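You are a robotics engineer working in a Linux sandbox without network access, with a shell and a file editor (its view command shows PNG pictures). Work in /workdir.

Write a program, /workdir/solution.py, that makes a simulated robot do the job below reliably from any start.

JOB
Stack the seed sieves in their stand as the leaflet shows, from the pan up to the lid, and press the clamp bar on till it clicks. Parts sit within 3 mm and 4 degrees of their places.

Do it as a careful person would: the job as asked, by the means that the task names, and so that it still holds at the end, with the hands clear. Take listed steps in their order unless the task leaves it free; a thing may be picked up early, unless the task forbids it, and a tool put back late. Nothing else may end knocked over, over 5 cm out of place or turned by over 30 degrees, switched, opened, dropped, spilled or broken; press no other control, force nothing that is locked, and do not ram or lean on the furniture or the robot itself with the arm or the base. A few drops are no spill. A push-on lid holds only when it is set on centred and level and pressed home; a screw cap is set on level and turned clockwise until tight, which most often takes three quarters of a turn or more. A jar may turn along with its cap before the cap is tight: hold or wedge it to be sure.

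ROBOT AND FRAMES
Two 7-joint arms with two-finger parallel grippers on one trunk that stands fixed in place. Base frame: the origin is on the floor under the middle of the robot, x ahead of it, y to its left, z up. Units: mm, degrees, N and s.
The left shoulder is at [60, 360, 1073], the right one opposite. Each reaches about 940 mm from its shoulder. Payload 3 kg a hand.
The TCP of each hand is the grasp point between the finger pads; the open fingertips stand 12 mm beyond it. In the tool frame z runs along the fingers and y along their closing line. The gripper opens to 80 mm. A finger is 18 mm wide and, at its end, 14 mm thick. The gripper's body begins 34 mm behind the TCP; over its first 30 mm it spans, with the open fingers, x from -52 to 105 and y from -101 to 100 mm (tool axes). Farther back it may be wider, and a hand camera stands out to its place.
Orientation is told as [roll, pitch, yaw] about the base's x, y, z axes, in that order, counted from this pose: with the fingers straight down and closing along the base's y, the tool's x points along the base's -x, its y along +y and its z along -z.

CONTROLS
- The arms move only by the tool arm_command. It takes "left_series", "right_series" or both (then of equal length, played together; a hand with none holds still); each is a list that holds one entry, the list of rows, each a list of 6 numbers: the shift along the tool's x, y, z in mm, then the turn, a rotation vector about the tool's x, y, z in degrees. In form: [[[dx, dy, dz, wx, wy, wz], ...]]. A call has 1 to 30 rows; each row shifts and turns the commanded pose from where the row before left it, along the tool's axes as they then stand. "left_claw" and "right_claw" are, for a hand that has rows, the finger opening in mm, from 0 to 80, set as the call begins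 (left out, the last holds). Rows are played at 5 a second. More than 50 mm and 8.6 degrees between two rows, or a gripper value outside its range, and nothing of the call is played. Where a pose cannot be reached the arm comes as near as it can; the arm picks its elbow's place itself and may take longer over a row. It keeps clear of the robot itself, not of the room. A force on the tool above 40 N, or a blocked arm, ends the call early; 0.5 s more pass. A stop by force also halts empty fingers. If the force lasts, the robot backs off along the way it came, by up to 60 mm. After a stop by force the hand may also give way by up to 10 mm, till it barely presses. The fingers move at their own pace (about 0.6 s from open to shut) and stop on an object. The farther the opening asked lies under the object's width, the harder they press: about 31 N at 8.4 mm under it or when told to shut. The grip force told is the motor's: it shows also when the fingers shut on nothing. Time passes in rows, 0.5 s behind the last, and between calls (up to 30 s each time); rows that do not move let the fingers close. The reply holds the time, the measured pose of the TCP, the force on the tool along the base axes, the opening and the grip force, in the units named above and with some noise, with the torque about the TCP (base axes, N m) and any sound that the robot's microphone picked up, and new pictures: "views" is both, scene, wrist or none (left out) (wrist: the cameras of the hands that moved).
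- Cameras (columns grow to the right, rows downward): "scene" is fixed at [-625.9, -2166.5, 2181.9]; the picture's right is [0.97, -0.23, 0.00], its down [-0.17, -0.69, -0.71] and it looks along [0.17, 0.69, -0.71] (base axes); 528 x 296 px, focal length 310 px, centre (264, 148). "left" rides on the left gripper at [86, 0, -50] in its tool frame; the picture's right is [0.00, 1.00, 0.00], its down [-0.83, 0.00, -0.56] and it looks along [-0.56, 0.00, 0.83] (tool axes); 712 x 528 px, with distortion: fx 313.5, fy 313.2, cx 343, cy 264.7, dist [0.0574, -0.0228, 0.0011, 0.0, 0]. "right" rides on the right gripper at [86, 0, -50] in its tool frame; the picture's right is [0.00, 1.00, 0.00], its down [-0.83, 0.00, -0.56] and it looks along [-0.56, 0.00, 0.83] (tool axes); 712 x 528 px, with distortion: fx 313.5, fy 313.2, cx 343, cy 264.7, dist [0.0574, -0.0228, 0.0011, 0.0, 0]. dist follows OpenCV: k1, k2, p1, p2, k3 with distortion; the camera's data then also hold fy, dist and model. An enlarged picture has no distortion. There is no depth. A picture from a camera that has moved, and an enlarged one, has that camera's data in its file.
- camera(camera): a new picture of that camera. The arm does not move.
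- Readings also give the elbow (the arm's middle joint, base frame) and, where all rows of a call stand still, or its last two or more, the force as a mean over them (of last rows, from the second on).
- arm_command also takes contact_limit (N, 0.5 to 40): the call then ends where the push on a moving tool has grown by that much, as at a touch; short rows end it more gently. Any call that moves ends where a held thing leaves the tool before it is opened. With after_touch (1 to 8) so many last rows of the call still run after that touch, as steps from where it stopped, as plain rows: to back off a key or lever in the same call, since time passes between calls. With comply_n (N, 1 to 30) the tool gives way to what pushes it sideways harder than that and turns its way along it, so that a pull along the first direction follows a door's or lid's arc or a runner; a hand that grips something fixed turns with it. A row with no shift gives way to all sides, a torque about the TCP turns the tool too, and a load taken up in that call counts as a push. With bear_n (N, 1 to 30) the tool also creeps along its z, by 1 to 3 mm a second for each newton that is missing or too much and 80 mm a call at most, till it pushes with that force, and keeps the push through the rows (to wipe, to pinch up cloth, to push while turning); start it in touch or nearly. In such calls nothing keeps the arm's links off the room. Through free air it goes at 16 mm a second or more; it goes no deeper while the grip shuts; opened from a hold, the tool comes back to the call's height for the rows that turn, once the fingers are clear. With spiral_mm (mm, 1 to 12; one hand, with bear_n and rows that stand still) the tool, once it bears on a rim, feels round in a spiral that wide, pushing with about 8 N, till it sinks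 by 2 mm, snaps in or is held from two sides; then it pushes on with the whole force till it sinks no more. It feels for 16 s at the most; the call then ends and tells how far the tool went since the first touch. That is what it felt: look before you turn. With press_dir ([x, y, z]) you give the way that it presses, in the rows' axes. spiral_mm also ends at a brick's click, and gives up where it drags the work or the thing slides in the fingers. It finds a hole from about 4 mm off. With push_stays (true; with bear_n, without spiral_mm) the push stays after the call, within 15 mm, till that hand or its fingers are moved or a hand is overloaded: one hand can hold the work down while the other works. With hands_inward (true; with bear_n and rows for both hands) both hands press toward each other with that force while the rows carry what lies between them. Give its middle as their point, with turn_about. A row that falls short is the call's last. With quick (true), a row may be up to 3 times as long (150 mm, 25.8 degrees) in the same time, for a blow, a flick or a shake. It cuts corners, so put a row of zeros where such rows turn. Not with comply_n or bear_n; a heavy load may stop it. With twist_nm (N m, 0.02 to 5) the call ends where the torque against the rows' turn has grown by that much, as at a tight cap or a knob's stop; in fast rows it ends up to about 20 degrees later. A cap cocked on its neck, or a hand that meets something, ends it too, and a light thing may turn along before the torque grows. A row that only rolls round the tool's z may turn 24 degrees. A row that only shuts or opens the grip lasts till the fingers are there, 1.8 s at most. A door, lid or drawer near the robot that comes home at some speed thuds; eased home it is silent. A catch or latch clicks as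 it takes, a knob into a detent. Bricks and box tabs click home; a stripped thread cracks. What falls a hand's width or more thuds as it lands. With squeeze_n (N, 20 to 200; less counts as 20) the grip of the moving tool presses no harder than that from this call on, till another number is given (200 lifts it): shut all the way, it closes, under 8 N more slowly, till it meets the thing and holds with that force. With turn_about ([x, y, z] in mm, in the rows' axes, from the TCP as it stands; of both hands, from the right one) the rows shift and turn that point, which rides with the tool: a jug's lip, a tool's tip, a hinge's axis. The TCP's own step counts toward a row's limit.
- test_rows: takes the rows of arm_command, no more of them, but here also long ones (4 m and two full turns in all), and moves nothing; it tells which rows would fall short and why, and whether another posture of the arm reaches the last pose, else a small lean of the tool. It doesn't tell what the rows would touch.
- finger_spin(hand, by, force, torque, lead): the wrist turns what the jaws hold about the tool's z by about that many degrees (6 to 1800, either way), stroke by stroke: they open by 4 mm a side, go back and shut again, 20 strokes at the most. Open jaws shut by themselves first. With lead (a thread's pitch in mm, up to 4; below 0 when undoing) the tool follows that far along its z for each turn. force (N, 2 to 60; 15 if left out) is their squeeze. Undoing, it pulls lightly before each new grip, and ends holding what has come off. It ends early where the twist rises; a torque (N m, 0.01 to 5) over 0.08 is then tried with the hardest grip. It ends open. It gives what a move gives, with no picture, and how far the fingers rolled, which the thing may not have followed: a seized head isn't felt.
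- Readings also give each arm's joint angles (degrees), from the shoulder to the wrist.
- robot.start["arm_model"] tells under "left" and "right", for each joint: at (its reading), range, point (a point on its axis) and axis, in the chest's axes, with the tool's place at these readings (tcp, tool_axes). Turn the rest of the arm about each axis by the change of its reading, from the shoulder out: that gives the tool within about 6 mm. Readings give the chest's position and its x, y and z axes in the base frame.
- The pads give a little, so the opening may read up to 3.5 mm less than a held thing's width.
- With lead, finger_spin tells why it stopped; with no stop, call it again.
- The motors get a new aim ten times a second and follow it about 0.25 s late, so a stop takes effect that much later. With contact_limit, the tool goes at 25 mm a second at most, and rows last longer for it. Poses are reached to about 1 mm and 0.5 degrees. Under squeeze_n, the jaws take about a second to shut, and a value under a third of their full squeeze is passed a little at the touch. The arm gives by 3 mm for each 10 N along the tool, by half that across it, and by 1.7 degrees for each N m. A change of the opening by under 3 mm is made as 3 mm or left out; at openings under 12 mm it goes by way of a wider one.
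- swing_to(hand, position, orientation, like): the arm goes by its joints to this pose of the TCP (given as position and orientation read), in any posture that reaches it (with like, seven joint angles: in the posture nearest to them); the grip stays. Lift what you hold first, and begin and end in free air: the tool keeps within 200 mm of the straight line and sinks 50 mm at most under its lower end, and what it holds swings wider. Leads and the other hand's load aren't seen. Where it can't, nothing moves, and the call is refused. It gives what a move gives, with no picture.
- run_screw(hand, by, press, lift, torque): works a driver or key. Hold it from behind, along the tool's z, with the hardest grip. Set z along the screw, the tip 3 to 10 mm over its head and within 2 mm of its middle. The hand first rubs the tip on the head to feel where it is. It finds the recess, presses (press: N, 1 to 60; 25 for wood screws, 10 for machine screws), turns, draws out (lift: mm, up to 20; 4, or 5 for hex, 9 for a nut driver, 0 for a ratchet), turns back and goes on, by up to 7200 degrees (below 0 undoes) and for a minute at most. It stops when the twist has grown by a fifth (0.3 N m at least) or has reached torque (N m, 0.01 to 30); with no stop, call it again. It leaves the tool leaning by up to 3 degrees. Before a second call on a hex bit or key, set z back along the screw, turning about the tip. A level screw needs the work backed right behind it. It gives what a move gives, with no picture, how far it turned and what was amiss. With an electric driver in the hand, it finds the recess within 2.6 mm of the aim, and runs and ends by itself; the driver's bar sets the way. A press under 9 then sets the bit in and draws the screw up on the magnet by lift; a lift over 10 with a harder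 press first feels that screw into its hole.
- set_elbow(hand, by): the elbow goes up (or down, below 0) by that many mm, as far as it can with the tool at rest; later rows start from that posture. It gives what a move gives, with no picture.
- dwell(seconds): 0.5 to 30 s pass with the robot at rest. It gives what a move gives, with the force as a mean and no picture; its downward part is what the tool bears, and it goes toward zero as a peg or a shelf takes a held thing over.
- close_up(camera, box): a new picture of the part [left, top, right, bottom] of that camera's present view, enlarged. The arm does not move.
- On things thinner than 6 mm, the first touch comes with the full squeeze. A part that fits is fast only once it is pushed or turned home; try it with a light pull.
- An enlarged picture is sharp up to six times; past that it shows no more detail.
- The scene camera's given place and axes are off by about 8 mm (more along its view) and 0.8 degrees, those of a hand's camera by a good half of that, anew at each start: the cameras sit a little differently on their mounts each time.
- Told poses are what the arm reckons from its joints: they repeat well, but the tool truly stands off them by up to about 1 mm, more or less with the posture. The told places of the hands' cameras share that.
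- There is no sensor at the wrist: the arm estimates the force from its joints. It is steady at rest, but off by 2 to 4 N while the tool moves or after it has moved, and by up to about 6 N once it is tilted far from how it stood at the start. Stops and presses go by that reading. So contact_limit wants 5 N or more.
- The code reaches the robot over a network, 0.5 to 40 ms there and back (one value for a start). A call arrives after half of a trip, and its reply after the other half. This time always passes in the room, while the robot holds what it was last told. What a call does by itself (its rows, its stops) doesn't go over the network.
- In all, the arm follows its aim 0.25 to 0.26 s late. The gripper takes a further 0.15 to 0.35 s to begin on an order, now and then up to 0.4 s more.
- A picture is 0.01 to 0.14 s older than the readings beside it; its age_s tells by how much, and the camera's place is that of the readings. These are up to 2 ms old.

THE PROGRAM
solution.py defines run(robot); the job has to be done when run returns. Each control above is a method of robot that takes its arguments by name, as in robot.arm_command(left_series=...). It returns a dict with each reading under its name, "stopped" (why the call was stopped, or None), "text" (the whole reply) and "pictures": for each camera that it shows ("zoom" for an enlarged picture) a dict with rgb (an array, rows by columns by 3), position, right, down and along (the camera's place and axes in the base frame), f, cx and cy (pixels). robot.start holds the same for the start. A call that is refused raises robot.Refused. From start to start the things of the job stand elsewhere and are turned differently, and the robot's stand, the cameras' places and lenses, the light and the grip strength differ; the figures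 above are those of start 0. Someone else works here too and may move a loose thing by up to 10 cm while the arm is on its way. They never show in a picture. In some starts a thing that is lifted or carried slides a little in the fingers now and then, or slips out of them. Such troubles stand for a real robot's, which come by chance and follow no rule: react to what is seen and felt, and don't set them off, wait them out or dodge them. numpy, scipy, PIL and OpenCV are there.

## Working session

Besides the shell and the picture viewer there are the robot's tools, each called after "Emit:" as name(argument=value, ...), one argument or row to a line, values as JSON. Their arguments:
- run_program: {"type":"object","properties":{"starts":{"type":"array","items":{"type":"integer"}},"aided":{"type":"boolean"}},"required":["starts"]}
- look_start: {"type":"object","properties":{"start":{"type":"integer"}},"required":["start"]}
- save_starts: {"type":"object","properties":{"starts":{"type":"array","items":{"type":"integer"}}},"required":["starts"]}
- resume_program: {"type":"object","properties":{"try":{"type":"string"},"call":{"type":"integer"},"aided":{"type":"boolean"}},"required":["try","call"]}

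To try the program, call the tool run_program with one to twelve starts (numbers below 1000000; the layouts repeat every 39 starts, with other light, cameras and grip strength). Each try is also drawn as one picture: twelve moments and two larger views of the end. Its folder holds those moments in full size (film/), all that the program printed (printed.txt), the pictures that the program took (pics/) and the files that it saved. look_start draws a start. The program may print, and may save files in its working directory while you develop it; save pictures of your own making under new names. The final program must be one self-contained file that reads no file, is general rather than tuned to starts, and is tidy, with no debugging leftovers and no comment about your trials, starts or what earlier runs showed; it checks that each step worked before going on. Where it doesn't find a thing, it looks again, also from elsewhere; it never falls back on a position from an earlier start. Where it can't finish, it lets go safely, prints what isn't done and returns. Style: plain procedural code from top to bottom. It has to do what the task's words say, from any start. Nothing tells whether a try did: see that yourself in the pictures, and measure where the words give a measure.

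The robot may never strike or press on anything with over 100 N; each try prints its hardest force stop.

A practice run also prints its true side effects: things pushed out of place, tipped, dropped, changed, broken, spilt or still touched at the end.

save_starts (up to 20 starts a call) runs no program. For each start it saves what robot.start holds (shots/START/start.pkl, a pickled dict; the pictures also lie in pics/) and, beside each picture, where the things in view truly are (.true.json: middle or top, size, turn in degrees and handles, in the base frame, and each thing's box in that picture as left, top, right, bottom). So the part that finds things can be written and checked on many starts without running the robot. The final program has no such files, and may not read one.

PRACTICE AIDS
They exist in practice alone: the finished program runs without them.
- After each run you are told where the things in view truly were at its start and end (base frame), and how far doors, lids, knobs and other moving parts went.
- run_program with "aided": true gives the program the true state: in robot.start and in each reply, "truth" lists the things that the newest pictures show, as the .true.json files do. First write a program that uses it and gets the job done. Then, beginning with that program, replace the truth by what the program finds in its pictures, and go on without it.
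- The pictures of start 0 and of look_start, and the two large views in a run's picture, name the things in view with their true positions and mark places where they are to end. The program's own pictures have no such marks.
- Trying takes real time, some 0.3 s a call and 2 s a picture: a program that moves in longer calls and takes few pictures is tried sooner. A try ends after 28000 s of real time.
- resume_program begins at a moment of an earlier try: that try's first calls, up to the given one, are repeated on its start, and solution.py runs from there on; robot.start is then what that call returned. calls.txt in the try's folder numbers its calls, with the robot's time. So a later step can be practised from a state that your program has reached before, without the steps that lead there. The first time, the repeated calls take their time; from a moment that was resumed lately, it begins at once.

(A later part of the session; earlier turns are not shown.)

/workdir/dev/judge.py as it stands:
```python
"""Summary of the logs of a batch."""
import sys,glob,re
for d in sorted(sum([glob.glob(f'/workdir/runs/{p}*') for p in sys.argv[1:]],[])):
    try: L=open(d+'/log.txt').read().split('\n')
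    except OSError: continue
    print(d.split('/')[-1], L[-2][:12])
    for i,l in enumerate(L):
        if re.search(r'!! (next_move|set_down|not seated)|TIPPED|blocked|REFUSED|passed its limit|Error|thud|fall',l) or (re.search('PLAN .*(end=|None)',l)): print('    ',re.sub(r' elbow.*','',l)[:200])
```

Emit:
run_program(
  starts=[195,199,201,202,207,208,210,218],
  aided=true,
)

```text
start 195: the program ran to its end; ended at 651 s after 314 calls; force stops 0; side effects: none; picture: runs/029_start195/film.png
truly, at the start (base frame, mm): sieve stand middle [797.0, -87.0, 832.0], turned -12.0 degrees; seed pan middle [725.0, -237.0, 753.0], turned -8.0 degrees; blue sieve middle [614.0, 112.0, 753.0], turned -47.0 degrees; green sieve middle [727.0, 34.0, 753.0], turned -103.0 degrees; yellow sieve middle [642.0, 202.0, 753.0], turned -9.0 degrees; orange sieve middle [633.0, 7.0, 753.0], turned 81.0 degrees; red sieve middle [630.0, -142.0, 753.0], turned 138.0 degrees; sieve lid middle [678.0, -348.0, 753.0], turned 83.0 degrees; clamp bar middle [844.0, -258.0, 746.0], turned 99.0 degrees
truly, at the end (base frame, mm): sieve stand middle [797.0, -87.0, 832.0], turned -12.0 degrees; seed pan middle [798.0, -87.0, 767.0], turned -8.0 degrees; blue sieve middle [798.0, -88.0, 788.0], turned -13.0 degrees; green sieve middle [797.0, -87.0, 809.0], turned -13.0 degrees; yellow sieve middle [797.0, -86.0, 830.0], turned -12.0 degrees; orange sieve middle [797.0, -86.0, 851.0], turned -13.0 degrees; red sieve middle [796.0, -86.0, 872.0], turned -13.0 degrees; sieve lid middle [796.0, -86.0, 893.0], turned 84.0 degrees; clamp bar middle [797.0, -87.0, 913.0], turned 168.0 degrees
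green: dropped on purpose
lid: dropped on purpose
bar: dropped on purpose
The sieves are stacked and the bar has clicked home.

start 199: the program ran to its end; ended at 746 s after 355 calls; force stops 0; side effects: none; picture: runs/029_start199/film.png
truly, at the start (base frame, mm): sieve stand middle [610.0, -65.0, 832.0], turned 175.0 degrees; seed pan middle [445.0, -30.0, 753.0], turned -98.0 degrees; blue sieve middle [548.0, -176.0, 753.0], turned -153.0 degrees; green sieve middle [652.0, -198.0, 753.0], turned 108.0 degrees; yellow sieve middle [787.0, -29.0, 753.0], turned 61.0 degrees; orange sieve middle [798.0, -135.0, 753.0], turned -89.0 degrees; red sieve middle [799.0, 73.0, 753.0], turned 68.0 degrees; sieve lid middle [526.0, 39.0, 753.0], turned -177.0 degrees; clamp bar middle [399.0, -114.0, 746.0], turned -20.0 degrees; leaflet middle [577.0, -381.0, 873.0], turned 171.0 degrees
truly, at the end (base frame, mm): sieve stand middle [610.0, -65.0, 832.0], turned 175.0 degrees; seed pan middle [610.0, -65.0, 767.0], turned -99.0 degrees; blue sieve middle [610.0, -64.0, 788.0], turned -5.0 degrees; green sieve middle [610.0, -64.0, 809.0], turned -4.0 degrees; yellow sieve middle [610.0, -64.0, 830.0], turned -4.0 degrees; orange sieve middle [611.0, -65.0, 851.0], turned -4.0 degrees; red sieve middle [611.0, -65.0, 872.0], turned -4.0 degrees; sieve lid middle [611.0, -64.0, 893.0], turned -170.0 degrees; clamp bar middle [610.0, -65.0, 913.0], turned -5.0 degrees
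orange: it slipped out of the fingers
lid: it slipped out of the fingers
lid: dropped on purpose
bar: dropped on purpose
The sieves are stacked and the bar has clicked home.

start 201: the program ran to its end; ended at 773 s after 378 calls; force stops 0; side effects: none; picture: runs/029_start201/film.png
truly, at the start (base frame, mm): sieve stand middle [607.0, 44.0, 832.0], turned -6.0 degrees; seed pan middle [651.0, 171.0, 753.0], turned -15.0 degrees; blue sieve middle [417.0, 108.0, 753.0], turned -115.0 degrees; green sieve middle [310.0, 2.0, 753.0], turned -72.0 degrees; yellow sieve middle [845.0, -142.0, 753.0], turned 82.0 degrees; orange sieve middle [475.0, -49.0, 753.0], turned 173.0 degrees; red sieve middle [744.0, -32.0, 753.0], turned -165.0 degrees; sieve lid middle [775.0, 97.0, 753.0], turned 95.0 degrees; clamp bar middle [331.0, -132.0, 746.0], turned 51.0 degrees; leaflet middle [566.0, -334.0, 873.0], turned -173.0 degrees
truly, at the end (base frame, mm): sieve stand middle [607.0, 44.0, 832.0], turned -6.0 degrees; seed pan middle [608.0, 45.0, 767.0], turned -5.0 degrees; blue sieve middle [608.0, 45.0, 788.0], turned -5.0 degrees; green sieve middle [608.0, 45.0, 809.0], turned -5.0 degrees; yellow sieve middle [608.0, 46.0, 830.0], turned -6.0 degrees; orange sieve middle [608.0, 46.0, 851.0], turned -6.0 degrees; red sieve middle [607.0, 45.0, 872.0], turned -5.0 degrees; sieve lid middle [606.0, 45.0, 893.0], turned 75.0 degrees; clamp bar middle [607.0, 44.0, 913.0], turned -6.0 degrees
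yellow: it slipped out of the fingers
yellow: dropped on purpose
lid: dropped on purpose
bar: dropped on purpose
The sieves are stacked and the bar has clicked home.

start 202: the program ran to its end; ended at 889 s after 414 calls; force stops 0; side effects: none; picture: runs/029_start202/film.png
truly, at the start (base frame, mm): sieve stand middle [441.0, 77.0, 832.0], turned -78.0 degrees; seed pan middle [304.0, 10.0, 753.0], turned 31.0 degrees; blue sieve middle [630.0, 148.0, 753.0], turned 62.0 degrees; green sieve middle [365.0, -105.0, 753.0], turned 84.0 degrees; yellow sieve middle [833.0, -49.0, 753.0], turned 58.0 degrees; orange sieve middle [663.0, -100.0, 753.0], turned -135.0 degrees; red sieve middle [762.0, 48.0, 753.0], turned 92.0 degrees; sieve lid middle [485.0, -115.0, 753.0], turned 39.0 degrees; clamp bar middle [564.0, 10.0, 746.0], turned -96.0 degrees; leaflet middle [638.0, -297.0, 873.0], turned 177.0 degrees
truly, at the end (base frame, mm): sieve stand middle [441.0, 77.0, 832.0], turned -78.0 degrees; seed pan middle [441.0, 77.0, 767.0], turned 30.0 degrees; blue sieve middle [442.0, 76.0, 788.0], turned -79.0 degrees; green sieve middle [442.0, 76.0, 809.0], turned -79.0 degrees; yellow sieve middle [442.0, 76.0, 830.0], turned -79.0 degrees; orange sieve middle [442.0, 76.0, 851.0], turned -78.0 degrees; red sieve middle [442.0, 76.0, 872.0], turned -78.0 degrees; sieve lid middle [442.0, 76.0, 893.0], turned 38.0 degrees; clamp bar middle [441.0, 77.0, 913.0], turned -78.0 degrees
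blue: it is not where it was
orange: dropped on purpose
lid: dropped on purpose
bar: dropped on purpose
bar: something is in the hand's way
bar: no hand can get at it
The sieves are stacked and the bar has clicked home.

start 207: the program ran to its end; ended at 1192 s after 496 calls; force stops 0; side effects: none; picture: runs/029_start207/film.png
truly, at the start (base frame, mm): sieve stand middle [557.0, -100.0, 832.0], turned -174.0 degrees; seed pan middle [512.0, -255.0, 753.0], turned 114.0 degrees; blue sieve middle [840.0, 49.0, 753.0], turned 162.0 degrees; yellow sieve middle [784.0, -74.0, 753.0], turned -145.0 degrees; orange sieve middle [447.0, 44.0, 753.0], turned -7.0 degrees; red sieve middle [579.0, 12.0, 753.0], turned -72.0 degrees; sieve lid middle [262.0, -245.0, 753.0], turned -5.0 degrees; clamp bar middle [404.0, -133.0, 746.0], turned -90.0 degrees; leaflet middle [581.0, -439.0, 873.0], turned -178.0 degrees
truly, at the end (base frame, mm): sieve stand middle [557.0, -100.0, 832.0], turned -174.0 degrees; seed pan middle [556.0, -100.0, 767.0], turned 114.0 degrees; blue sieve middle [840.0, 49.0, 753.0], turned 162.0 degrees; green sieve middle [316.0, 26.0, 753.0], turned -45.0 degrees; yellow sieve middle [784.0, -74.0, 753.0], turned -145.0 degrees; orange sieve middle [447.0, 44.0, 753.0], turned -7.0 degrees; red sieve middle [579.0, 12.0, 753.0], turned -72.0 degrees; sieve lid middle [262.0, -245.0, 753.0], turned -5.0 degrees; clamp bar middle [404.0, -133.0, 746.0], turned -90.0 degrees
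pan: dropped on purpose
pan: it is not where it was
pan: something is in the hand's way
pan: something is in the hand's way
pan: something is in the hand's way
pan: something is in the hand's way
pan: it is not where it was
pan: something is in the hand's way
pan: something is in the hand's way
pan: something is in the hand's way
pan: something is in the hand's way
pan: something is in the hand's way
pan: something is in the hand's way
pan: something is in the hand's way
pan: something is in the hand's way
Not in place: pan, blue, green, yellow, orange, red, lid, bar

start 208: the program ran to its end; ended at 660 s after 318 calls; force stops 0; side effects: none; picture: runs/029_start208/film.png
truly, at the start (base frame, mm): sieve stand middle [694.0, -176.0, 832.0], turned -1.0 degrees; seed pan middle [296.0, -140.0, 753.0], turned 106.0 degrees; blue sieve middle [798.0, 81.0, 753.0], turned -99.0 degrees; green sieve middle [709.0, 71.0, 753.0], turned -149.0 degrees; yellow sieve middle [754.0, -33.0, 753.0], turned 156.0 degrees; orange sieve middle [556.0, -6.0, 753.0], turned -145.0 degrees; red sieve middle [871.0, -28.0, 753.0], turned -120.0 degrees; sieve lid middle [348.0, 54.0, 753.0], turned 67.0 degrees; clamp bar middle [424.0, -142.0, 746.0], turned 76.0 degrees; leaflet middle [536.0, -366.0, 873.0], turned -179.0 degrees
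truly, at the end (base frame, mm): sieve stand middle [695.0, -176.0, 832.0], turned -1.0 degrees; seed pan middle [695.0, -175.0, 767.0], turned 108.0 degrees; blue sieve middle [695.0, -175.0, 788.0], turned 179.0 degrees; green sieve middle [694.0, -175.0, 809.0], turned 179.0 degrees; yellow sieve middle [694.0, -175.0, 830.0], turned 179.0 degrees; orange sieve middle [694.0, -175.0, 851.0], turned 179.0 degrees; red sieve middle [695.0, -176.0, 872.0], turned 179.0 degrees; sieve lid middle [694.0, -176.0, 893.0], turned 67.0 degrees; clamp bar middle [695.0, -176.0, 913.0], turned -2.0 degrees
yellow: dropped on purpose
red: it is not where it was
bar: dropped on purpose
The sieves are stacked and the bar has clicked home.

start 210: the program ran to its end; ended at 823 s after 402 calls; force stops 0; side effects: none; picture: runs/029_start210/film.png
truly, at the start (base frame, mm): sieve stand middle [476.0, -11.0, 832.0], turned -175.0 degrees; seed pan middle [303.0, -49.0, 753.0], turned 178.0 degrees; blue sieve middle [752.0, 80.0, 753.0], turned -153.0 degrees; green sieve middle [330.0, 42.0, 753.0], turned -85.0 degrees; yellow sieve middle [734.0, -70.0, 753.0], turned 144.0 degrees; orange sieve middle [633.0, -86.0, 753.0], turned 64.0 degrees; red sieve middle [442.0, 118.0, 753.0], turned 151.0 degrees; sieve lid middle [624.0, 105.0, 753.0], turned -82.0 degrees; clamp bar middle [339.0, -130.0, 746.0], turned 18.0 degrees; leaflet middle [606.0, -325.0, 873.0], turned 170.0 degrees
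truly, at the end (base frame, mm): sieve stand middle [476.0, -11.0, 832.0], turned -175.0 degrees; seed pan middle [476.0, -12.0, 767.0], turned -175.0 degrees; blue sieve middle [476.0, -12.0, 788.0], turned -175.0 degrees; green sieve middle [476.0, -12.0, 809.0], turned -175.0 degrees; yellow sieve middle [476.0, -12.0, 830.0], turned -175.0 degrees; orange sieve middle [476.0, -12.0, 851.0], turned -175.0 degrees; red sieve middle [476.0, -12.0, 872.0], turned -175.0 degrees; sieve lid middle [476.0, -12.0, 893.0], turned -81.0 degrees; clamp bar middle [476.0, -11.0, 913.0], turned 5.0 degrees
pan: it slipped out of the fingers
blue: dropped on purpose
yellow: it is not where it was
yellow: dropped on purpose
orange: dropped on purpose
lid: dropped on purpose
bar: dropped on purpose
The sieves are stacked and the bar has clicked home.

start 218: the program ran to its end; ended at 619 s after 301 calls; force stops 0; side effects: none; picture: runs/029_start218/film.png
truly, at the start (base frame, mm): sieve stand middle [433.0, -93.0, 832.0], turned -179.0 degrees; seed pan middle [291.0, 111.0, 753.0], turned 27.0 degrees; blue sieve middle [614.0, -3.0, 753.0], turned -40.0 degrees; green sieve middle [395.0, 60.0, 753.0], turned -52.0 degrees; yellow sieve middle [839.0, -101.0, 753.0], turned 15.0 degrees; orange sieve middle [738.0, 37.0, 753.0], turned -86.0 degrees; red sieve middle [570.0, 100.0, 753.0], turned 84.0 degrees; sieve lid middle [653.0, -111.0, 753.0], turned -159.0 degrees; clamp bar middle [482.0, 120.0, 746.0], turned -88.0 degrees; leaflet middle [667.0, -310.0, 873.0], turned -171.0 degrees
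truly, at the end (base frame, mm): sieve stand middle [433.0, -93.0, 832.0], turned -179.0 degrees; seed pan middle [433.0, -93.0, 767.0], turned 23.0 degrees; blue sieve middle [433.0, -92.0, 788.0], turned -179.0 degrees; green sieve middle [433.0, -93.0, 809.0], turned 180.0 degrees; yellow sieve middle [434.0, -93.0, 830.0], turned -180.0 degrees; orange sieve middle [434.0, -93.0, 851.0], turned -180.0 degrees; red sieve middle [434.0, -93.0, 872.0], turned -180.0 degrees; sieve lid middle [434.0, -93.0, 893.0], turned -158.0 degrees; clamp bar middle [433.0, -93.0, 913.0], turned 0.0 degrees
pan: dropped on purpose
lid: dropped on purpose
bar: dropped on purpose
The sieves are stacked and the bar has clicked home.
```

```bash
cd /workdir; awk '$1>50 && $1<260' runs/029_start207/log.txt | grep -v 'label\|^ *[0-9.]*     \(blue\|gre\|yel\|ora\|red\|lid\|bar\|lea\)\|swing' | sed 's/ elbow.*//' | cut -c1-200 | head -90
```

```text
  55.5       #21 picture right
  55.5 ANY pan [512.4 -256.6 741.5] up [0.0 0.0 10.0] merit 1.13 raised 0.00 1 err[0.4 -1.6 1.5] true yaw 114.0 tilt 0
  55.5    fit pan [512.4 -256.6 741.5] moved [0.4 0.4 1.5] yaw 0.00 tilt [0.0 0.0] q 0.98 err[0.4 -1.6 1.5] true yaw 114.0 tilt 0
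  55.5    fit pan [512.2 -256.8 740.6] moved [-0.2 -0.2 -0.9] yaw 0.00 tilt [0.0 0.0] q 0.98 err[0.2 -1.8 0.6] true yaw 114.0 tilt 0
  55.5 refine pan {centre=[512.2 -256.8 740.0] yaw=None} [0.3 0.7 7.4 -0.3 -0.3 -0.1]
  55.5 PLAN pan {merit=13.40 hand=right yaw=40.00 pitch=0.00 point=[512.2 -256.8 764.0] put=38.82 opening=72.00} 0.33
  55.5       #22 r 1 {contact_limit=9.00} -> [512.1 -256.8 788.7] [-0.3 0.2 40.0] F [0.6 0.0 2.5] w 72.10  
  58.2       #23 r 1 {contact_limit=9.00} -> [512.4 -256.8 764.6] [0.2 0.1 40.0] F [0.2 0.3 2.8] w 72.10  
  59.7       #24 picture right
  59.7    fit pan [511.7 -256.8 741.7] moved [-0.6 -0.0 1.7] yaw 0.00 tilt [0.0 -0.0] q 0.91 err[-0.3 -1.8 1.7] true yaw 114.0 tilt 0
  59.7    fit pan [511.8 -256.5 740.7] moved [0.1 0.3 -1.0] yaw 0.00 tilt [0.0 0.0] q 0.84 err[-0.2 -1.5 0.7] true yaw 114.0 tilt 0
  59.7 refine pan {centre=[511.8 -256.5 740.0] yaw=None} [0.5 0.2 8.4 -0.4 -0.3 -0.0]
  59.7       #25 r 1 {right_claw=0.00} -> [512.2 -257.1 764.3] [0.2 0.1 40.0] F [0.1 0.3 2.5] w 57.50  
  61.6       #26 r 12  -> [511.9 -256.6 1040.5] [0.2 0.1 39.9] F [0.2 0.7 1.2] w 57.50  
  66.6       #28 r 4  -> [556.5 -100.0 985.3] [-0.1 0.1 38.8] F [0.4 -0.2 3.0] w 57.50  
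  68.7       #29 picture right
  68.7    fit pan [557.7 -100.9 961.6] moved [1.1 -0.9 0.6] yaw 38.80 tilt [-0.5 -0.0] q 0.72 err[0.7 -1.9 0.6] true yaw 113.0 tilt 0
  68.7    fit pan [557.7 -100.8 961.6] moved [1.1 -0.8 4.6] yaw 38.80 tilt [-0.6 -0.1] q 0.71 err[0.7 -1.8 0.6] true yaw 113.0 tilt 0
  68.7    fit pan [556.7 -99.8 953.2] moved [0.2 0.3 0.2] yaw 38.80 tilt [-0.2 0.2] q 0.01 err[-0.3 -0.8 -7.8] true yaw 113.0 tilt 0
  68.7    fit pan [556.6 -100.3 948.8] moved [0.1 -0.3 -0.2] yaw 38.80 tilt [-0.2 0.2] q 0.01 err[-0.4 -1.3 -12.2] true yaw 113.0 tilt 0
  68.7    fit pan [557.6 -100.9 961.6] moved [1.0 -0.9 -3.4] yaw 38.80 tilt [-0.5 0.0] q 0.71 err[0.6 -1.9 0.6] true yaw 113.0 tilt 0
  68.7    held {name=pan centre=[-0.4 -1.4 23.7] opening=72.00 seen=True} err[0.7 -1.9 0.6] true yaw 113.0 tilt 0
  68.7    fit stand [557.5 -101.0 735.8] moved [0.4 -0.3 -4.2] yaw 6.08 tilt [-0.0 0.0] q 0.93 err[0.5 -1.0 -4.2] true yaw -174.0 tilt 0
  68.7       #30 r 4 {contact_limit=9.00} -> [556.4 -100.0 849.5] [-0.1 0.1 38.8] F [-1.1 1.4 2.9] w 57.50  
  74.8 !! next_move DROP pan from 71.76
  74.8       #31 r 1 {right_claw=65.50} -> [556.4 -100.0 849.5] [-0.1 0.1 38.8] F [-0.8 1.5 3.0] w 65.30  
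  76.0 !! next_move dropped on purpose
  76.0       #32 r 8  -> [557.0 -100.1 1040.0] [0.4 -0.1 38.8] F [0.4 1.7 1.8] w 65.30  
  79.6       #34 r 1 {right_claw=80.00} -> [420.4 -100.3 1130.0] [0.2 21.9 10.0] F [1.9 2.2 1.7] w 79.90  
  80.6       #35 picture right
  83.6       #37 picture right
  86.5       #39 picture right
  92.4       #42 picture left
  95.4       #44 picture left
  98.3       #46 picture left
 107.6       #48 picture left
 109.5       #50 picture left
 112.2       #52 picture left
 117.1       #55 picture right
 119.0       #57 picture right
 121.7       #59 picture right
 121.7 survey 19.50 {left=[4.3 3.5 8.3 0.0 0.2 0.0] right=[1.5 0.6 8.8 -0.4 -0.4 0.1]}
 121.7     pan {centre=[394.0 -376.5 740.0] yaw=None} err[-162.0 -276.5 -14.0] true yaw 114.0 tilt 0
 121.7     stand {centre=[557.3 -100.7 740.0] yaw=6.05} err[0.3 -0.7 0.0] true yaw -174.0 tilt 0
 121.7 PLAN pan {merit=16.96 hand=right yaw=140.00 pitch=55.00 point=[383.3 -367.5 767.5] put=140.00 spot=[720.0 30.0 740.0] opening=72.00} 3.88
 147.4       #61 r 4  -> [382.9 -368.2 984.8] [0.4 54.9 140.3] F [1.2 2.4 0.6] w 79.90  
 148.8       #62 r 1 {right_claw=72.00} -> [382.9 -368.2 984.8] [0.4 54.9 140.3] F [1.0 2.3 0.4] w 72.10  
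 149.7       #63 r 4 {contact_limit=9.00} -> [382.8 -366.7 833.4] [0.5 55.0 140.4] F [0.1 2.0 1.0] w 72.10  
 156.3       #64 picture right
 156.3 ANY pan [395.7 -383.0 757.6] up [0.0 0.0 10.0] merit 0.40 raised 17.67 1 err[-160.3 -283.0 3.6] true yaw 114.0 tilt 0
 156.3 !! next_move it is not where it was
 156.3       #65 r 9  -> [382.9 -367.8 1040.7] [-0.5 54.8 139.7] F [1.0 1.8 -3.2] w 72.10  
 164.0       #67 r 1 {right_claw=80.00} -> [420.5 -100.1 1130.1] [0.2 21.9 9.9] F [0.0 1.7 3.3] w 79.90  
 164.9       #68 picture right
 167.9       #70 picture right
 170.8       #72 picture right
 176.8       #75 picture left
 179.8       #77 picture left
 182.8       #79 picture left
 190.4       #81 picture left
 192.3       #83 picture left
 195.0       #85 picture left
 200.5       #88 picture right
 203.2       #90 picture right
 205.8       #92 picture right
 205.8 survey 17.26 {left=[4.2 3.7 8.3 0.0 0.2 0.1] right=[1.9 0.6 8.9 -0.4 -0.4 0.1]}
 205.8     pan {centre=[395.1 -379.6 740.0] yaw=None} err[-160.9 -279.6 -14.0] true yaw 114.0 tilt 0
 205.8     stand {centre=[557.3 -100.8 740.0] yaw=5.97} err[0.3 -0.8 0.0] true yaw -174.0 tilt 0
 205.8 PLAN pan {merit=17.11 hand=right yaw=136.00 pitch=55.00 point=[385.0 -369.9 767.5] put=136.00 spot=[300.0 -120.0 740.0] opening=72.00} 2.52
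 228.8       #94 r 4  -> [385.3 -369.0 984.2] [0.1 55.2 135.9] F [1.6 2.3 0.0] w 79.90  
 230.1       #95 r 1 {right_claw=72.00} -> [385.3 -369.0 984.4] [-0.3 54.7 135.6] F [1.4 2.0 -0.3] w 72.10  
 231.2       #96 r 4 {contact_limit=9.00} -> [384.8 -370.5 915.6] [0.0 55.0 136.1] F [1.0 1.7 -1.8] w 72.10 stopped in row 3 (right hand): the arm was blocked (arm near the robot's body); the comman 
 234.8       #97 r 2 {contact_limit=12.00} -> [384.9 -370.4 915.1] [0.0 55.0 136.1] F [1.6 1.7 -1.7] w 72.10 stopped in row 1 (right hand): the arm was blocked (arm near the robot's body); the comman 
 235.6 !! next_move something is in the hand's way
 235.6       #98 r 5  -> [384.7 -371.0 1040.5] [0.0 54.9 136.2] F [2.0 2.8 -3.0] w 72.10  
 241.2       #100 r 1 {right_claw=80.00} -> [420.2 -100.0 1129.8] [-0.1 22.0 9.8] F [1.0 1.0 2.1] w 79.90  
 242.3       #101 picture right
 245.3       #103 picture right
 248.2       #105 picture right
 254.1       #108 picture left
 257.2       #110 picture left
```

```bash
cd /workdir && python3 dev/judge.py 029 | grep -v 'start207\|in the hand.s way' | cut -c1-150 | grep -v "on purpose\|PLAN" | head -90
```

```text
029_start195  650.9 END
      144.1 !! next_move DROP green from 128.95
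      144.1       #71 r 1 {right_claw=65.50} -> [796.8 -86.9 948.7] [0.0 0.4 134.6] F [0.7 -0.9 -0.3] w 66.00  thud
      407.6 !! next_move DROP lid from 40.32
      512.9 !! next_move DROP bar from 42.95
029_start199  746.0 END
      302.2       #135 r 12  -> [797.7 -138.3 915.7] [0.0 4.9 -80.4] F [-0.3 -0.5 1.4] w 15.10 stopped in row 7 (right hand): the held thing left the 
      304.1 !! set_down it slipped out of the fingers
      304.1 !! next_move it slipped out of the fingers
      493.3       #228 l 12  -> [524.6 40.2 990.6] [0.1 0.1 160.1] F [-0.7 -0.8 0.3] w 0.00 stopped in row 10 (left hand): the held thing left the too
      495.8 !! next_move it slipped out of the fingers
      559.6 !! next_move DROP lid from 80.59
      647.1 !! next_move DROP bar from 64.35
      714.3 !! not seated bar {centre=[610.4 -65.4 908.4] yaw=175.45}
029_start201  772.8 END
      229.8       #107 r 11  -> [841.0 -142.5 978.9] [0.2 10.0 -164.3] F [0.9 0.2 -0.3] w 5.40 stopped in row 9 (right hand): the held thing left the 
      232.1 !! set_down it slipped out of the fingers
      232.1 !! next_move it slipped out of the fingers
      341.0 !! next_move DROP yellow from 96.63
      405.4 !! not seated yellow {centre=[609.3 42.9 816.9] yaw=None label=257.00}
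      590.4 !! next_move DROP lid from 26.09
      684.4 !! next_move DROP bar from 43.45
      747.0 !! not seated bar {centre=[607.8 43.3 908.0] yaw=173.87}
029_start202  889.2 END
       93.3 !! next_move it is not where it was
      332.3 !! next_move DROP orange from 60.90
      475.0 !! next_move DROP lid from 41.02
      612.0 !! next_move DROP bar from 34.76
      676.1 !! not seated bar None
      768.1 !! not seated bar None
      768.1 !! next_move no hand can get at it
      866.3 !! not seated bar {centre=[439.9 78.0 909.0] yaw=101.77}
       74.8 !! next_move DROP pan from 71.76
      156.3 !! next_move it is not where it was
      231.2       #96 r 4 {contact_limit=9.00} -> [384.8 -370.5 915.6] [0.0 55.0 136.1] F [1.0 1.7 -1.8] w 72.10 stopped in row 3 (right hand): the ar
      234.8       #97 r 2 {contact_limit=12.00} -> [384.9 -370.4 915.1] [0.0 55.0 136.1] F [1.6 1.7 -1.7] w 72.10 stopped in row 1 (right hand): the a
      308.1       #129 r 4 {contact_limit=9.00} -> [386.4 -368.2 917.2] [0.2 55.3 136.5] F [1.8 1.6 -1.4] w 72.10 stopped in row 2 (right hand): the a
      311.7       #130 r 2 {contact_limit=12.00} -> [385.3 -369.4 917.7] [0.5 55.2 136.6] F [1.5 1.7 -1.4] w 72.10 stopped in row 1 (right hand): the 
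      380.2       #162 r 4 {contact_limit=9.00} -> [384.9 -369.6 922.6] [0.2 55.0 136.2] F [1.9 2.2 -1.6] w 72.10 stopped in row 2 (right hand): the a
      383.5       #163 r 2 {contact_limit=12.00} -> [384.9 -369.6 922.6] [0.2 55.1 136.2] F [1.7 2.2 -1.7] w 72.10 stopped in row 1 (right hand): the 
      452.0       #195 r 4 {contact_limit=9.00} -> [385.0 -369.5 925.6] [0.4 54.9 136.3] F [2.2 1.5 -1.7] w 72.10 stopped in row 2 (right hand): the a
      455.1       #196 r 3 {contact_limit=12.00} -> [385.1 -369.3 925.2] [0.4 54.9 136.3] F [2.2 2.2 -1.5] w 72.10 stopped in row 1 (right hand): the 
      527.7       #228 r 4 {contact_limit=9.00} -> [384.9 -369.4 922.8] [0.8 54.9 136.3] F [1.6 3.2 -1.3] w 72.10 stopped in row 2 (right hand): the a
      535.4 !! next_move it is not where it was
      615.8       #262 r 4 {contact_limit=9.00} -> [387.5 -368.6 918.9] [-0.1 54.8 135.8] F [1.2 2.4 -2.8] w 72.10 stopped in row 2 (right hand): the 
      619.3       #263 r 2 {contact_limit=12.00} -> [387.5 -368.5 918.4] [-0.1 54.8 135.8] F [1.3 1.2 -2.7] w 72.10 stopped in row 1 (right hand): the
      695.0       #295 r 4 {contact_limit=9.00} -> [387.8 -366.7 916.2] [0.2 55.3 136.8] F [1.1 1.4 -2.1] w 72.10 stopped in row 3 (right hand): the a
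      698.7       #296 r 2 {contact_limit=12.00} -> [387.6 -366.9 916.5] [0.2 55.4 136.8] F [1.0 1.3 -1.9] w 72.10 stopped in row 1 (right hand): the 
      778.4       #328 r 4 {contact_limit=9.00} -> [386.2 -370.1 924.6] [-0.3 55.3 136.1] F [1.7 2.8 -2.4] w 72.10 stopped in row 2 (right hand): the 
      781.6       #329 r 3 {contact_limit=12.00} -> [386.2 -370.2 924.6] [-0.3 55.2 136.1] F [1.6 2.9 -2.4] w 72.10 stopped in row 1 (right hand): the
      860.2       #361 r 4 {contact_limit=9.00} -> [385.1 -369.9 922.5] [0.4 54.9 136.3] F [1.1 2.7 -2.8] w 72.10 stopped in row 2 (right hand): the a
      863.5       #362 r 2 {contact_limit=12.00} -> [385.1 -369.7 922.0] [0.4 54.9 136.3] F [1.6 2.2 -1.6] w 72.10 stopped in row 1 (right hand): the 
      944.2       #394 r 4 {contact_limit=9.00} -> [385.5 -368.4 916.6] [-0.1 55.2 135.6] F [1.5 1.5 -1.5] w 72.10 stopped in row 2 (right hand): the 
      947.7       #395 r 2 {contact_limit=12.00} -> [385.5 -368.3 916.6] [-0.1 55.2 135.6] F [1.6 1.7 -1.2] w 72.10 stopped in row 1 (right hand): the
     1026.6       #427 r 4 {contact_limit=9.00} -> [385.4 -369.4 929.0] [-0.2 55.0 135.9] F [0.5 2.6 -1.3] w 72.10 stopped in row 2 (right hand): the 
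     1029.6       #428 r 3 {contact_limit=12.00} -> [385.4 -369.2 928.6] [-0.2 55.0 135.9] F [1.6 2.4 -2.3] w 72.10 stopped in row 1 (right hand): the
     1104.4       #460 r 4 {contact_limit=9.00} -> [385.1 -369.1 917.5] [0.2 54.8 136.1] F [1.6 1.3 -2.1] w 72.10 stopped in row 2 (right hand): the a
     1107.9       #461 r 2 {contact_limit=12.00} -> [385.1 -369.0 917.0] [0.1 54.8 136.0] F [1.1 1.7 -1.6] w 72.10 stopped in row 1 (right hand): the 
     1182.6       #493 r 4 {contact_limit=9.00} -> [385.8 -368.3 920.4] [-0.4 54.9 135.3] F [0.1 1.7 -1.2] w 72.10 stopped in row 2 (right hand): the 
     1186.0       #494 r 2 {contact_limit=12.00} -> [385.7 -368.3 920.4] [-0.3 54.9 135.3] F [-0.6 1.6 -0.7] w 72.10 stopped in row 1 (right hand): th
029_start208  660.2 END
      255.7 !! next_move DROP yellow from 102.55
      255.7       #114 r 1 {right_claw=65.50} -> [693.3 -176.5 943.7] [-0.3 0.0 -46.8] F [1.2 0.5 0.2] w 65.80  thud
      390.2 !! next_move it is not where it was
      568.9 !! next_move DROP bar from 33.12
      634.7 !! not seated bar {centre=[694.7 -177.1 909.3] yaw=-1.36}
029_start210  822.9 END
       69.3 !! next_move it slipped out of the fingers
      172.3 !! next_move DROP blue from 153.71
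      172.3       #79 l 1 {left_claw=65.50} -> [476.8 -12.4 952.6] [0.1 0.3 -27.3] F [0.8 -0.2 1.7] w 65.00  thud
      309.6 TIPPED yellow [740.5 -59.5 749.6] up [-3.0 -2.4 9.2] merit 0.09 raised 0.00 1 err[16.5 -53.5 9.6] true yaw 147.0 tilt 0
      309.6 !! next_move it is not where it was
      369.5 !! next_move DROP yellow from 141.59
      369.5       #173 l 1 {left_claw=65.50} -> [476.4 -11.9 985.0] [-0.4 0.2 -27.7] F [1.2 -0.6 0.2] w 65.00  thud
      500.1 !! next_move DROP orange from 57.10
      634.0 !! next_move DROP lid from 52.17
      726.0 !! next_move DROP bar from 42.13
      791.7 !! not seated bar {centre=[476.4 -10.9 908.3] yaw=5.49}
029_start218  618.5 END
       65.2 !! next_move DROP pan from 200.84
       65.2       #30 r 1 {right_claw=65.50} -> [432.7 -93.3 985.7] [0.2 -0.1 147.3] F [0.3 1.0 0.3] w 65.80  thud
      426.4 !! next_move DROP lid from 81.42
      514.5 !! next_move DROP bar from 41.89
      586.5 !! not seated bar {centre=[433.4 -93.2 909.1] yaw=0.38}
```

```bash
cd /workdir && wc -l src/*.py && cat src/a_head.py src/b_vision.py
```

```text
  146 src/a_head.py
  137 src/b_vision.py
  234 src/c_fit.py
  324 src/d_plan.py
  505 src/e_act.py
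 1346 total
"""Stack the seed sieves in their stand and press the clamp bar on.

The hand cameras survey the table. Then each part in turn is looked at closely, gripped, lined up over the stack,
lowered till it touches, and looked at again. A part that is awkwardly placed is first moved to an open spot, and
one that has fallen over is set upright. After any trouble the table is surveyed anew.

Lengths are in mm, angles in degrees. A pose is a position and a matrix whose columns are its axes.
The stance of a hand is its position, yaw and pitch.
The place of a thing is the middle of its underside and its yaw; if it is not level, also its axes.
"""
import heapq
from itertools import product, takewhile

import cv2
import numpy as np
from scipy.ndimage import uniform_filter1d
from scipy.spatial.transform import Rotation

# The parts, in the leaflet's order. The sieves' labels all face one long side of the stand.
SIEVES = ["blue", "green", "yellow", "orange", "red"]
STACK = ["pan"] + SIEVES + ["lid"]
PARTS = STACK + ["bar"]
HUES = {"blue": 137, "green": -140, "yellow": -81, "orange": -58, "red": -7}
TABLE = 740.0
RADIUS, HEIGHT, SPIGOT, PITCH, PLAY = 29.0, 27.0, 6.0, 21.0, 2.0
LABEL_ARC = 52
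DRUMS = {name: [(24.3, 0.0, SPIGOT), (RADIUS, SPIGOT, HEIGHT)] for name in ["pan"] + SIEVES}  # radius, bottom, top
DRUMS["lid"] = [(24.3, 0.0, SPIGOT), (RADIUS, SPIGOT, 9.0), (9.2, 9.0, 25.5)]
BAR = (148.0, 22.0, 12.0)
BASE = (160.0, 96.0, 14.0)
POST_OFFSET, POST_HEIGHT = 60.0, 183.0
LEAFLET = (420.0, 193.0, 265.0)

# How each thing is gripped: the TCP's height over its underside, its width there, and the opening to pass it.
GRIPS = {name: (24.0, 57.5, 72.0) for name in ["pan"] + SIEVES}
GRIPS.update(lid=(25.0, 19.0, 45.0), bar=(14.0, 21.5, 45.0))

# The robot. The left hand is made of boxes in the tool frame (middle, half size, rounding); the right is mirrored.
SIDE, OTHER = {"left": 1, "right": -1}, {"left": "right", "right": "left"}
UP = np.array([0.0, 0.0, 1.0])
FINGERS_DOWN = np.diag([-1.0, 1.0, -1.0])
HAND = np.array([(0, 0, -73, 8, 91, 39, 12), (0, 0, -100, 0, 20, 12, 32), (-41, 0, -64, 11, 16, 18, 0),
                 (92, 0, -67, 18, 12, 17, 0), (57, 0, -88, 28, 5, 12, 0), (0, 0, -150, 0, 0, 38, 44),
                 (0, 45, -134, 23, 20, 21, 10), (0, 70, -128, 23, 12, 15, 10), (0, -70, -121, 1, 25, 10, 6)], float)
UPPER_ARM, FOREARM, WRIST_BACK, WRIST_OFFSET = 326.5, 392.7, 207.0, 88.0
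UPPER_ARM_KINK, FOREARM_KINK = 14.6, 12.1
SWIVELS, ELBOW_OUT = (0.0, 30.0), 440.0

# How the robot goes about the job.
PITCHES = sorted(np.arange(-30.0, 56.0, 5.0), key=abs)
LEAST_ROOM, AMPLE_ROOM = 4.0, 14.0
MOVES_EACH = 15  # moves spent on one part before giving up
MOVED = 9.0  # a thing that is seen this far from its place has been moved
TRANSIT, CRUISE, LOOK_HEIGHT = 985.0, 1040.0, 66.0
PARK = np.array([540.0, 350.0, 1300.0])
OUTLOOKS = [((420, 100, 1130), -10, 22), ((600, 170, 1100), -100, 12), ((740, 80, 1090), -190, 22)]
MORE_OUTLOOKS = [((760, 20, 1060), -120, 30), ((520, -60, 1100), -150, 20), ((380, 60, 1100), -60, 25)]

# The map of the table.
CELL = 3.0
GRID = np.stack(np.meshgrid(np.arange(120, 1250, CELL), np.arange(-720, 560, CELL)), -1)


# ---------------------------------------------------------------- geometry

def wrap(angle):
    return (angle + 180.0) % 360.0 - 180.0


def unit(vector):
    return vector / np.linalg.norm(vector)


def heading(angle):
    a = np.radians(angle)
    return np.stack([np.cos(a), np.sin(a), np.zeros_like(a)], -1)


def bearing(vector):
    return np.degrees(np.arctan2(vector[..., 1], vector[..., 0]))


def cross(a, b):
    return np.array([a[1] * b[2] - a[2] * b[1], a[2] * b[0] - a[0] * b[2], a[0] * b[1] - a[1] * b[0]])


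def angle_about(axis, start, end):
    return np.degrees(np.arctan2(axis @ cross(start, end), start @ end))


def turned(vector):
    """The rotation matrix of a rotation vector."""
    return cv2.Rodrigues(np.radians(vector))[0]


def ramp(value, zero, one):
    return np.clip((value - zero) / (one - zero), 0.0, 1.0)


def tool_axes(yaw, pitch=0.0):
    """With no pitch the fingers point down and the camera looks towards yaw. Pitch lifts the camera."""
    return turned(UP * yaw) @ turned([0.0, pitch, 0.0]) @ FINGERS_DOWN


def level_pitch(up):
    """The hand's pitch at which a direction in the tool frame points up."""
    return np.degrees(np.arctan2(up[0], -up[2]))


def tool_pose(reading, hand):
    axes = Rotation.from_euler("xyz", reading[hand + "_orientation"], degrees=True).as_matrix()
    return np.array(reading[hand + "_position"], float), axes @ FINGERS_DOWN


def is_level(axes, within=7.0):
    return axes[2, 2] > np.cos(np.radians(within))


def axes_of(place):
    return place["axes"] if "axes" in place else turned(UP * (place["yaw"] or 0))


def rims(drum):
    return np.concatenate([heading(np.arange(0.0, 360.0, 6.0)) * drum[0] + UP * z for z in drum[1:]])


def hull_points(name):
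    """Points on the rims of a round part, or the corners of the bar, in its own frame."""
    if name == "bar":
        return np.array(list(product((0.5, -0.5), (0.5, -0.5), (0.0, 1.0)))) * BAR
    return np.concatenate([rims(drum) for drum in DRUMS[name]])


def waist(name):
    """The middle of a part's widest portion, in its own frame."""
    return UP * {"lid": SPIGOT, "bar": BAR[2] / 2}.get(name, (SPIGOT + HEIGHT) / 2)


def resting(name, spot, axes):
    """The middle of a part's underside when it touches the table with these axes, its waist over a spot."""
    return np.append((spot - axes @ waist(name))[:2], TABLE - np.min(hull_points(name) @ axes[2]))


def finger_boxes(opening):
    return np.array([(0, side * (opening / 2 + out), z, *half, 0) for side in (1, -1)
                     for out, z, half in ((7.25, 1, (9, 7.25, 11)), (13.5, -22, (11, 13.5, 12)))])

# ---------------------------------------------------------------- pictures

def camera_pose(view):
    """Place and axes (right, down, along) of the camera, with the measured error of its mount."""
    picture, mount = view["picture"], view["mount"]
    axes = np.array([picture["right"], picture["down"], picture["along"]]).T
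    return picture["position"] + axes @ mount[:3], axes @ turned(mount[3:])


def project(view, points):
    picture = view["picture"]
    eye, axes = camera_pose(view)
    local = (points - eye) @ axes
    depth = np.maximum(local[..., 2], 1e-3)
    x, y = local[..., 0] / depth, local[..., 1] / depth
    k1, k2, p1, p2, _ = picture["dist"]
    r2 = np.minimum(x * x + y * y, 2.5)
    stretch = 1 + k1 * r2 + k2 * r2 * r2
    u = x * stretch + 2 * p1 * x * y + p2 * (r2 + 2 * x * x)
    v = y * stretch + 2 * p2 * x * y + p1 * (r2 + 2 * y * y)
    return np.stack([picture["cx"] + picture["f"] * u, picture["cy"] + picture["fy"] * v], -1)


def sample(image, pixels):
    pixels = np.clip(pixels, -1e4, 1e4).astype(np.float32)
    return cv2.remap(image, pixels[..., 0], pixels[..., 1], cv2.INTER_LINEAR)


def make_view(reading, hand, mount):
    """A picture with maps that tell how much each pixel looks like the table and like each thing."""
    view = {"picture": reading["pictures"][hand], "hand": hand, "mount": mount}
    light = cv2.GaussianBlur(view["picture"]["rgb"].astype(np.float32), (0, 0), 0.8) + 4
    red, blue = np.log(light[..., 0] / light[..., 1]), np.log(light[..., 2] / light[..., 1])
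    teal = (red < -0.15) & (red > -0.8) & (np.abs(blue + 0.05) < 0.25)
    red, blue = [tint - (np.median(tint[teal]) if teal.any() else 0) for tint in (red, blue)]
    table = ramp(np.hypot(red, 0.7 * blue), 0.2, 0.07)
    hue = np.degrees(np.arctan2(blue - 0.04, red - 0.25))
    colour = np.hypot(blue - 0.04, red - 0.25)
    grey = ramp(red, 0.05, 0.2) * ramp(colour, 0.45, 0.25)
    around = [cv2.blur(cv2.blur(image, (91, 91)), (91, 91)) + 0.02 * image.mean() + 1e-6
              for image in (table * light[..., 1], table)]
    bright = light[..., 1] * around[1] / around[0]

    free = np.ones(table.shape, np.float32)
    position, axes = tool_pose(reading, hand)
    corners = np.array([(x, y, z) for x in (1, -1) for y in (1, -1) for z in (1, -1)])
    for box in finger_boxes(reading[hand + "_gripper_width"]):
        pixels = project(view, position + (box[:3] + corners * (box[3:6] + 4)) @ axes.T)
        cv2.fillConvexPoly(free, cv2.convexHull(pixels.astype(np.int32)), 0)

    view["maps"] = {name: ramp(colour, 0.35, 0.7) * ramp(np.abs(wrap(hue - own)), width, width / 2)
                    for (name, own), width in zip(HUES.items(), (40, 28, 16, 16, 32))}
    view["maps"].update(free=free, rgb=light, table=table, grey=grey, shine=np.log(light.sum(-1)),
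                        light=grey * ramp(bright, 0.65, 1.0), dark=grey * ramp(bright, 1.2, 0.8))
    return view


# ---------------------------------------------------------------- finding things on the table

def table_map(views, channel, height):
    """One map of every view, laid on a level plane, and where each view sees that plane."""
    plane = np.dstack([GRID, np.full(GRID.shape[:2], TABLE + height)])
    pixels = [project(view, plane) for view in views]
    seen = np.array([sample(view["maps"]["free"], at) for view, at in zip(views, pixels)])
    return np.array([sample(view["maps"][channel], at) for view, at in zip(views, pixels)]) * seen, seen


def mean_map(views, channel, height):
    values, seen = table_map(views, channel, height)
    return values.sum(0) / np.maximum(seen.sum(0), 1)


def share(image, mask):
    return cv2.filter2D(image, -1, (mask / mask.sum()).astype(np.float32), borderType=cv2.BORDER_CONSTANT)


def stencil(size, yaw, middle=(0, 0)):
    """For the cells round the middle: how far outside a disc (yaw None) or a rectangle they lie."""
    cells = int((np.hypot(size[0], size[1]) / 2 + 40) / CELL)
    x, y = np.meshgrid(*[np.arange(-cells, cells + 1) * CELL] * 2)
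    if yaw is None:
        return np.hypot(x - middle[0], y - middle[1]) - size[0] / 2
    c, s, _ = heading(yaw)
    return np.maximum(np.abs(x * c + y * s) - size[0] / 2, np.abs(y * c - x * s) - size[1] / 2)


def best_match(scores, yaws):
    which, row, column = np.unravel_index(np.argmax(scores), np.shape(scores))
    place = {"centre": np.append(GRID[row, column], TABLE), "yaw": yaws[which]}
    return place, scores[which][row, column]


def search(views, name):
    """The spot where the thing's colour fills its shape with table all round it, and how well it does."""
    channel = {"pan": "light", "bar": "light", "lid": "dark", "stand": "grey"}.get(name, name)
    height = {"lid": 8, "bar": 12, "stand": 10}.get(name, 18)
    size = {"bar": BAR, "stand": BASE}.get(name, (2 * RADIUS, 2 * RADIUS))
    own, table = mean_map(views, channel, height), mean_map(views, "table", height)
    yaws = np.arange(0.0, 180.0, 5.0) if name in ("bar", "stand") else [None]
    scores = []
    for yaw in yaws:
        out = stencil(size, yaw)
        inside, beside = (out < 0) & (out > (-9 if name in SIEVES else -50)), (out > 8) & (out < 20)
        score = (share(own, inside) - share(own, beside)) * share(table, beside)
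        if name == "bar":
            ends = [stencil(size, None, heading(yaw) * x) < 4 - BAR[0] / 2 for x in (POST_OFFSET, -POST_OFFSET)]
            score *= ramp(share(own, ends[0] | ends[1]), 1.6, 0.6)
        scores.append(score * ramp(share(table, inside), 0.9, 0.0))
    return best_match(scores, yaws)


def bare_table(views):
    """Where some view shows the table's top."""
    return np.array([cv2.blur(layer, (3, 3)) for layer in table_map(views, "table", 0)[0]]).max(0)


def inland(bare):
    """How far each cell lies inside the table's edges."""
    wide = cv2.morphologyEx((bare > 0.6).astype(np.uint8), cv2.MORPH_OPEN, np.ones((15, 15), np.uint8))
    table = cv2.fillConvexPoly(np.zeros_like(wide), cv2.convexHull(cv2.findNonZero(wide)), 1)
    return cv2.distanceTransform(table, cv2.DIST_L2, 5) * CELL


def find_leaflet(views):
    """The leaflet is a large rectangle on the table that no view shows as table."""
    bare = bare_table(views)
    paper = mean_map(views, "grey", 0) * (1 - bare)
    table = (inland(bare) > 0).astype(np.float32)
    yaws = np.arange(0.0, 180.0, 1.5)
    scores = []
    for yaw in yaws:
        out = stencil(LEAFLET, yaw) + CELL
        contrast = share(bare, (out > 0) & (out < 9)) - share(bare, (out < 0) & (out > -9))
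        on_table = ramp(share(table, out < 0), 0.3, 0.7)
        scores.append(share(paper - 2 * bare, out < 0) * ramp(contrast, 0.1, 1.0) * on_table)
    return best_match(scores, yaws)[0]
```

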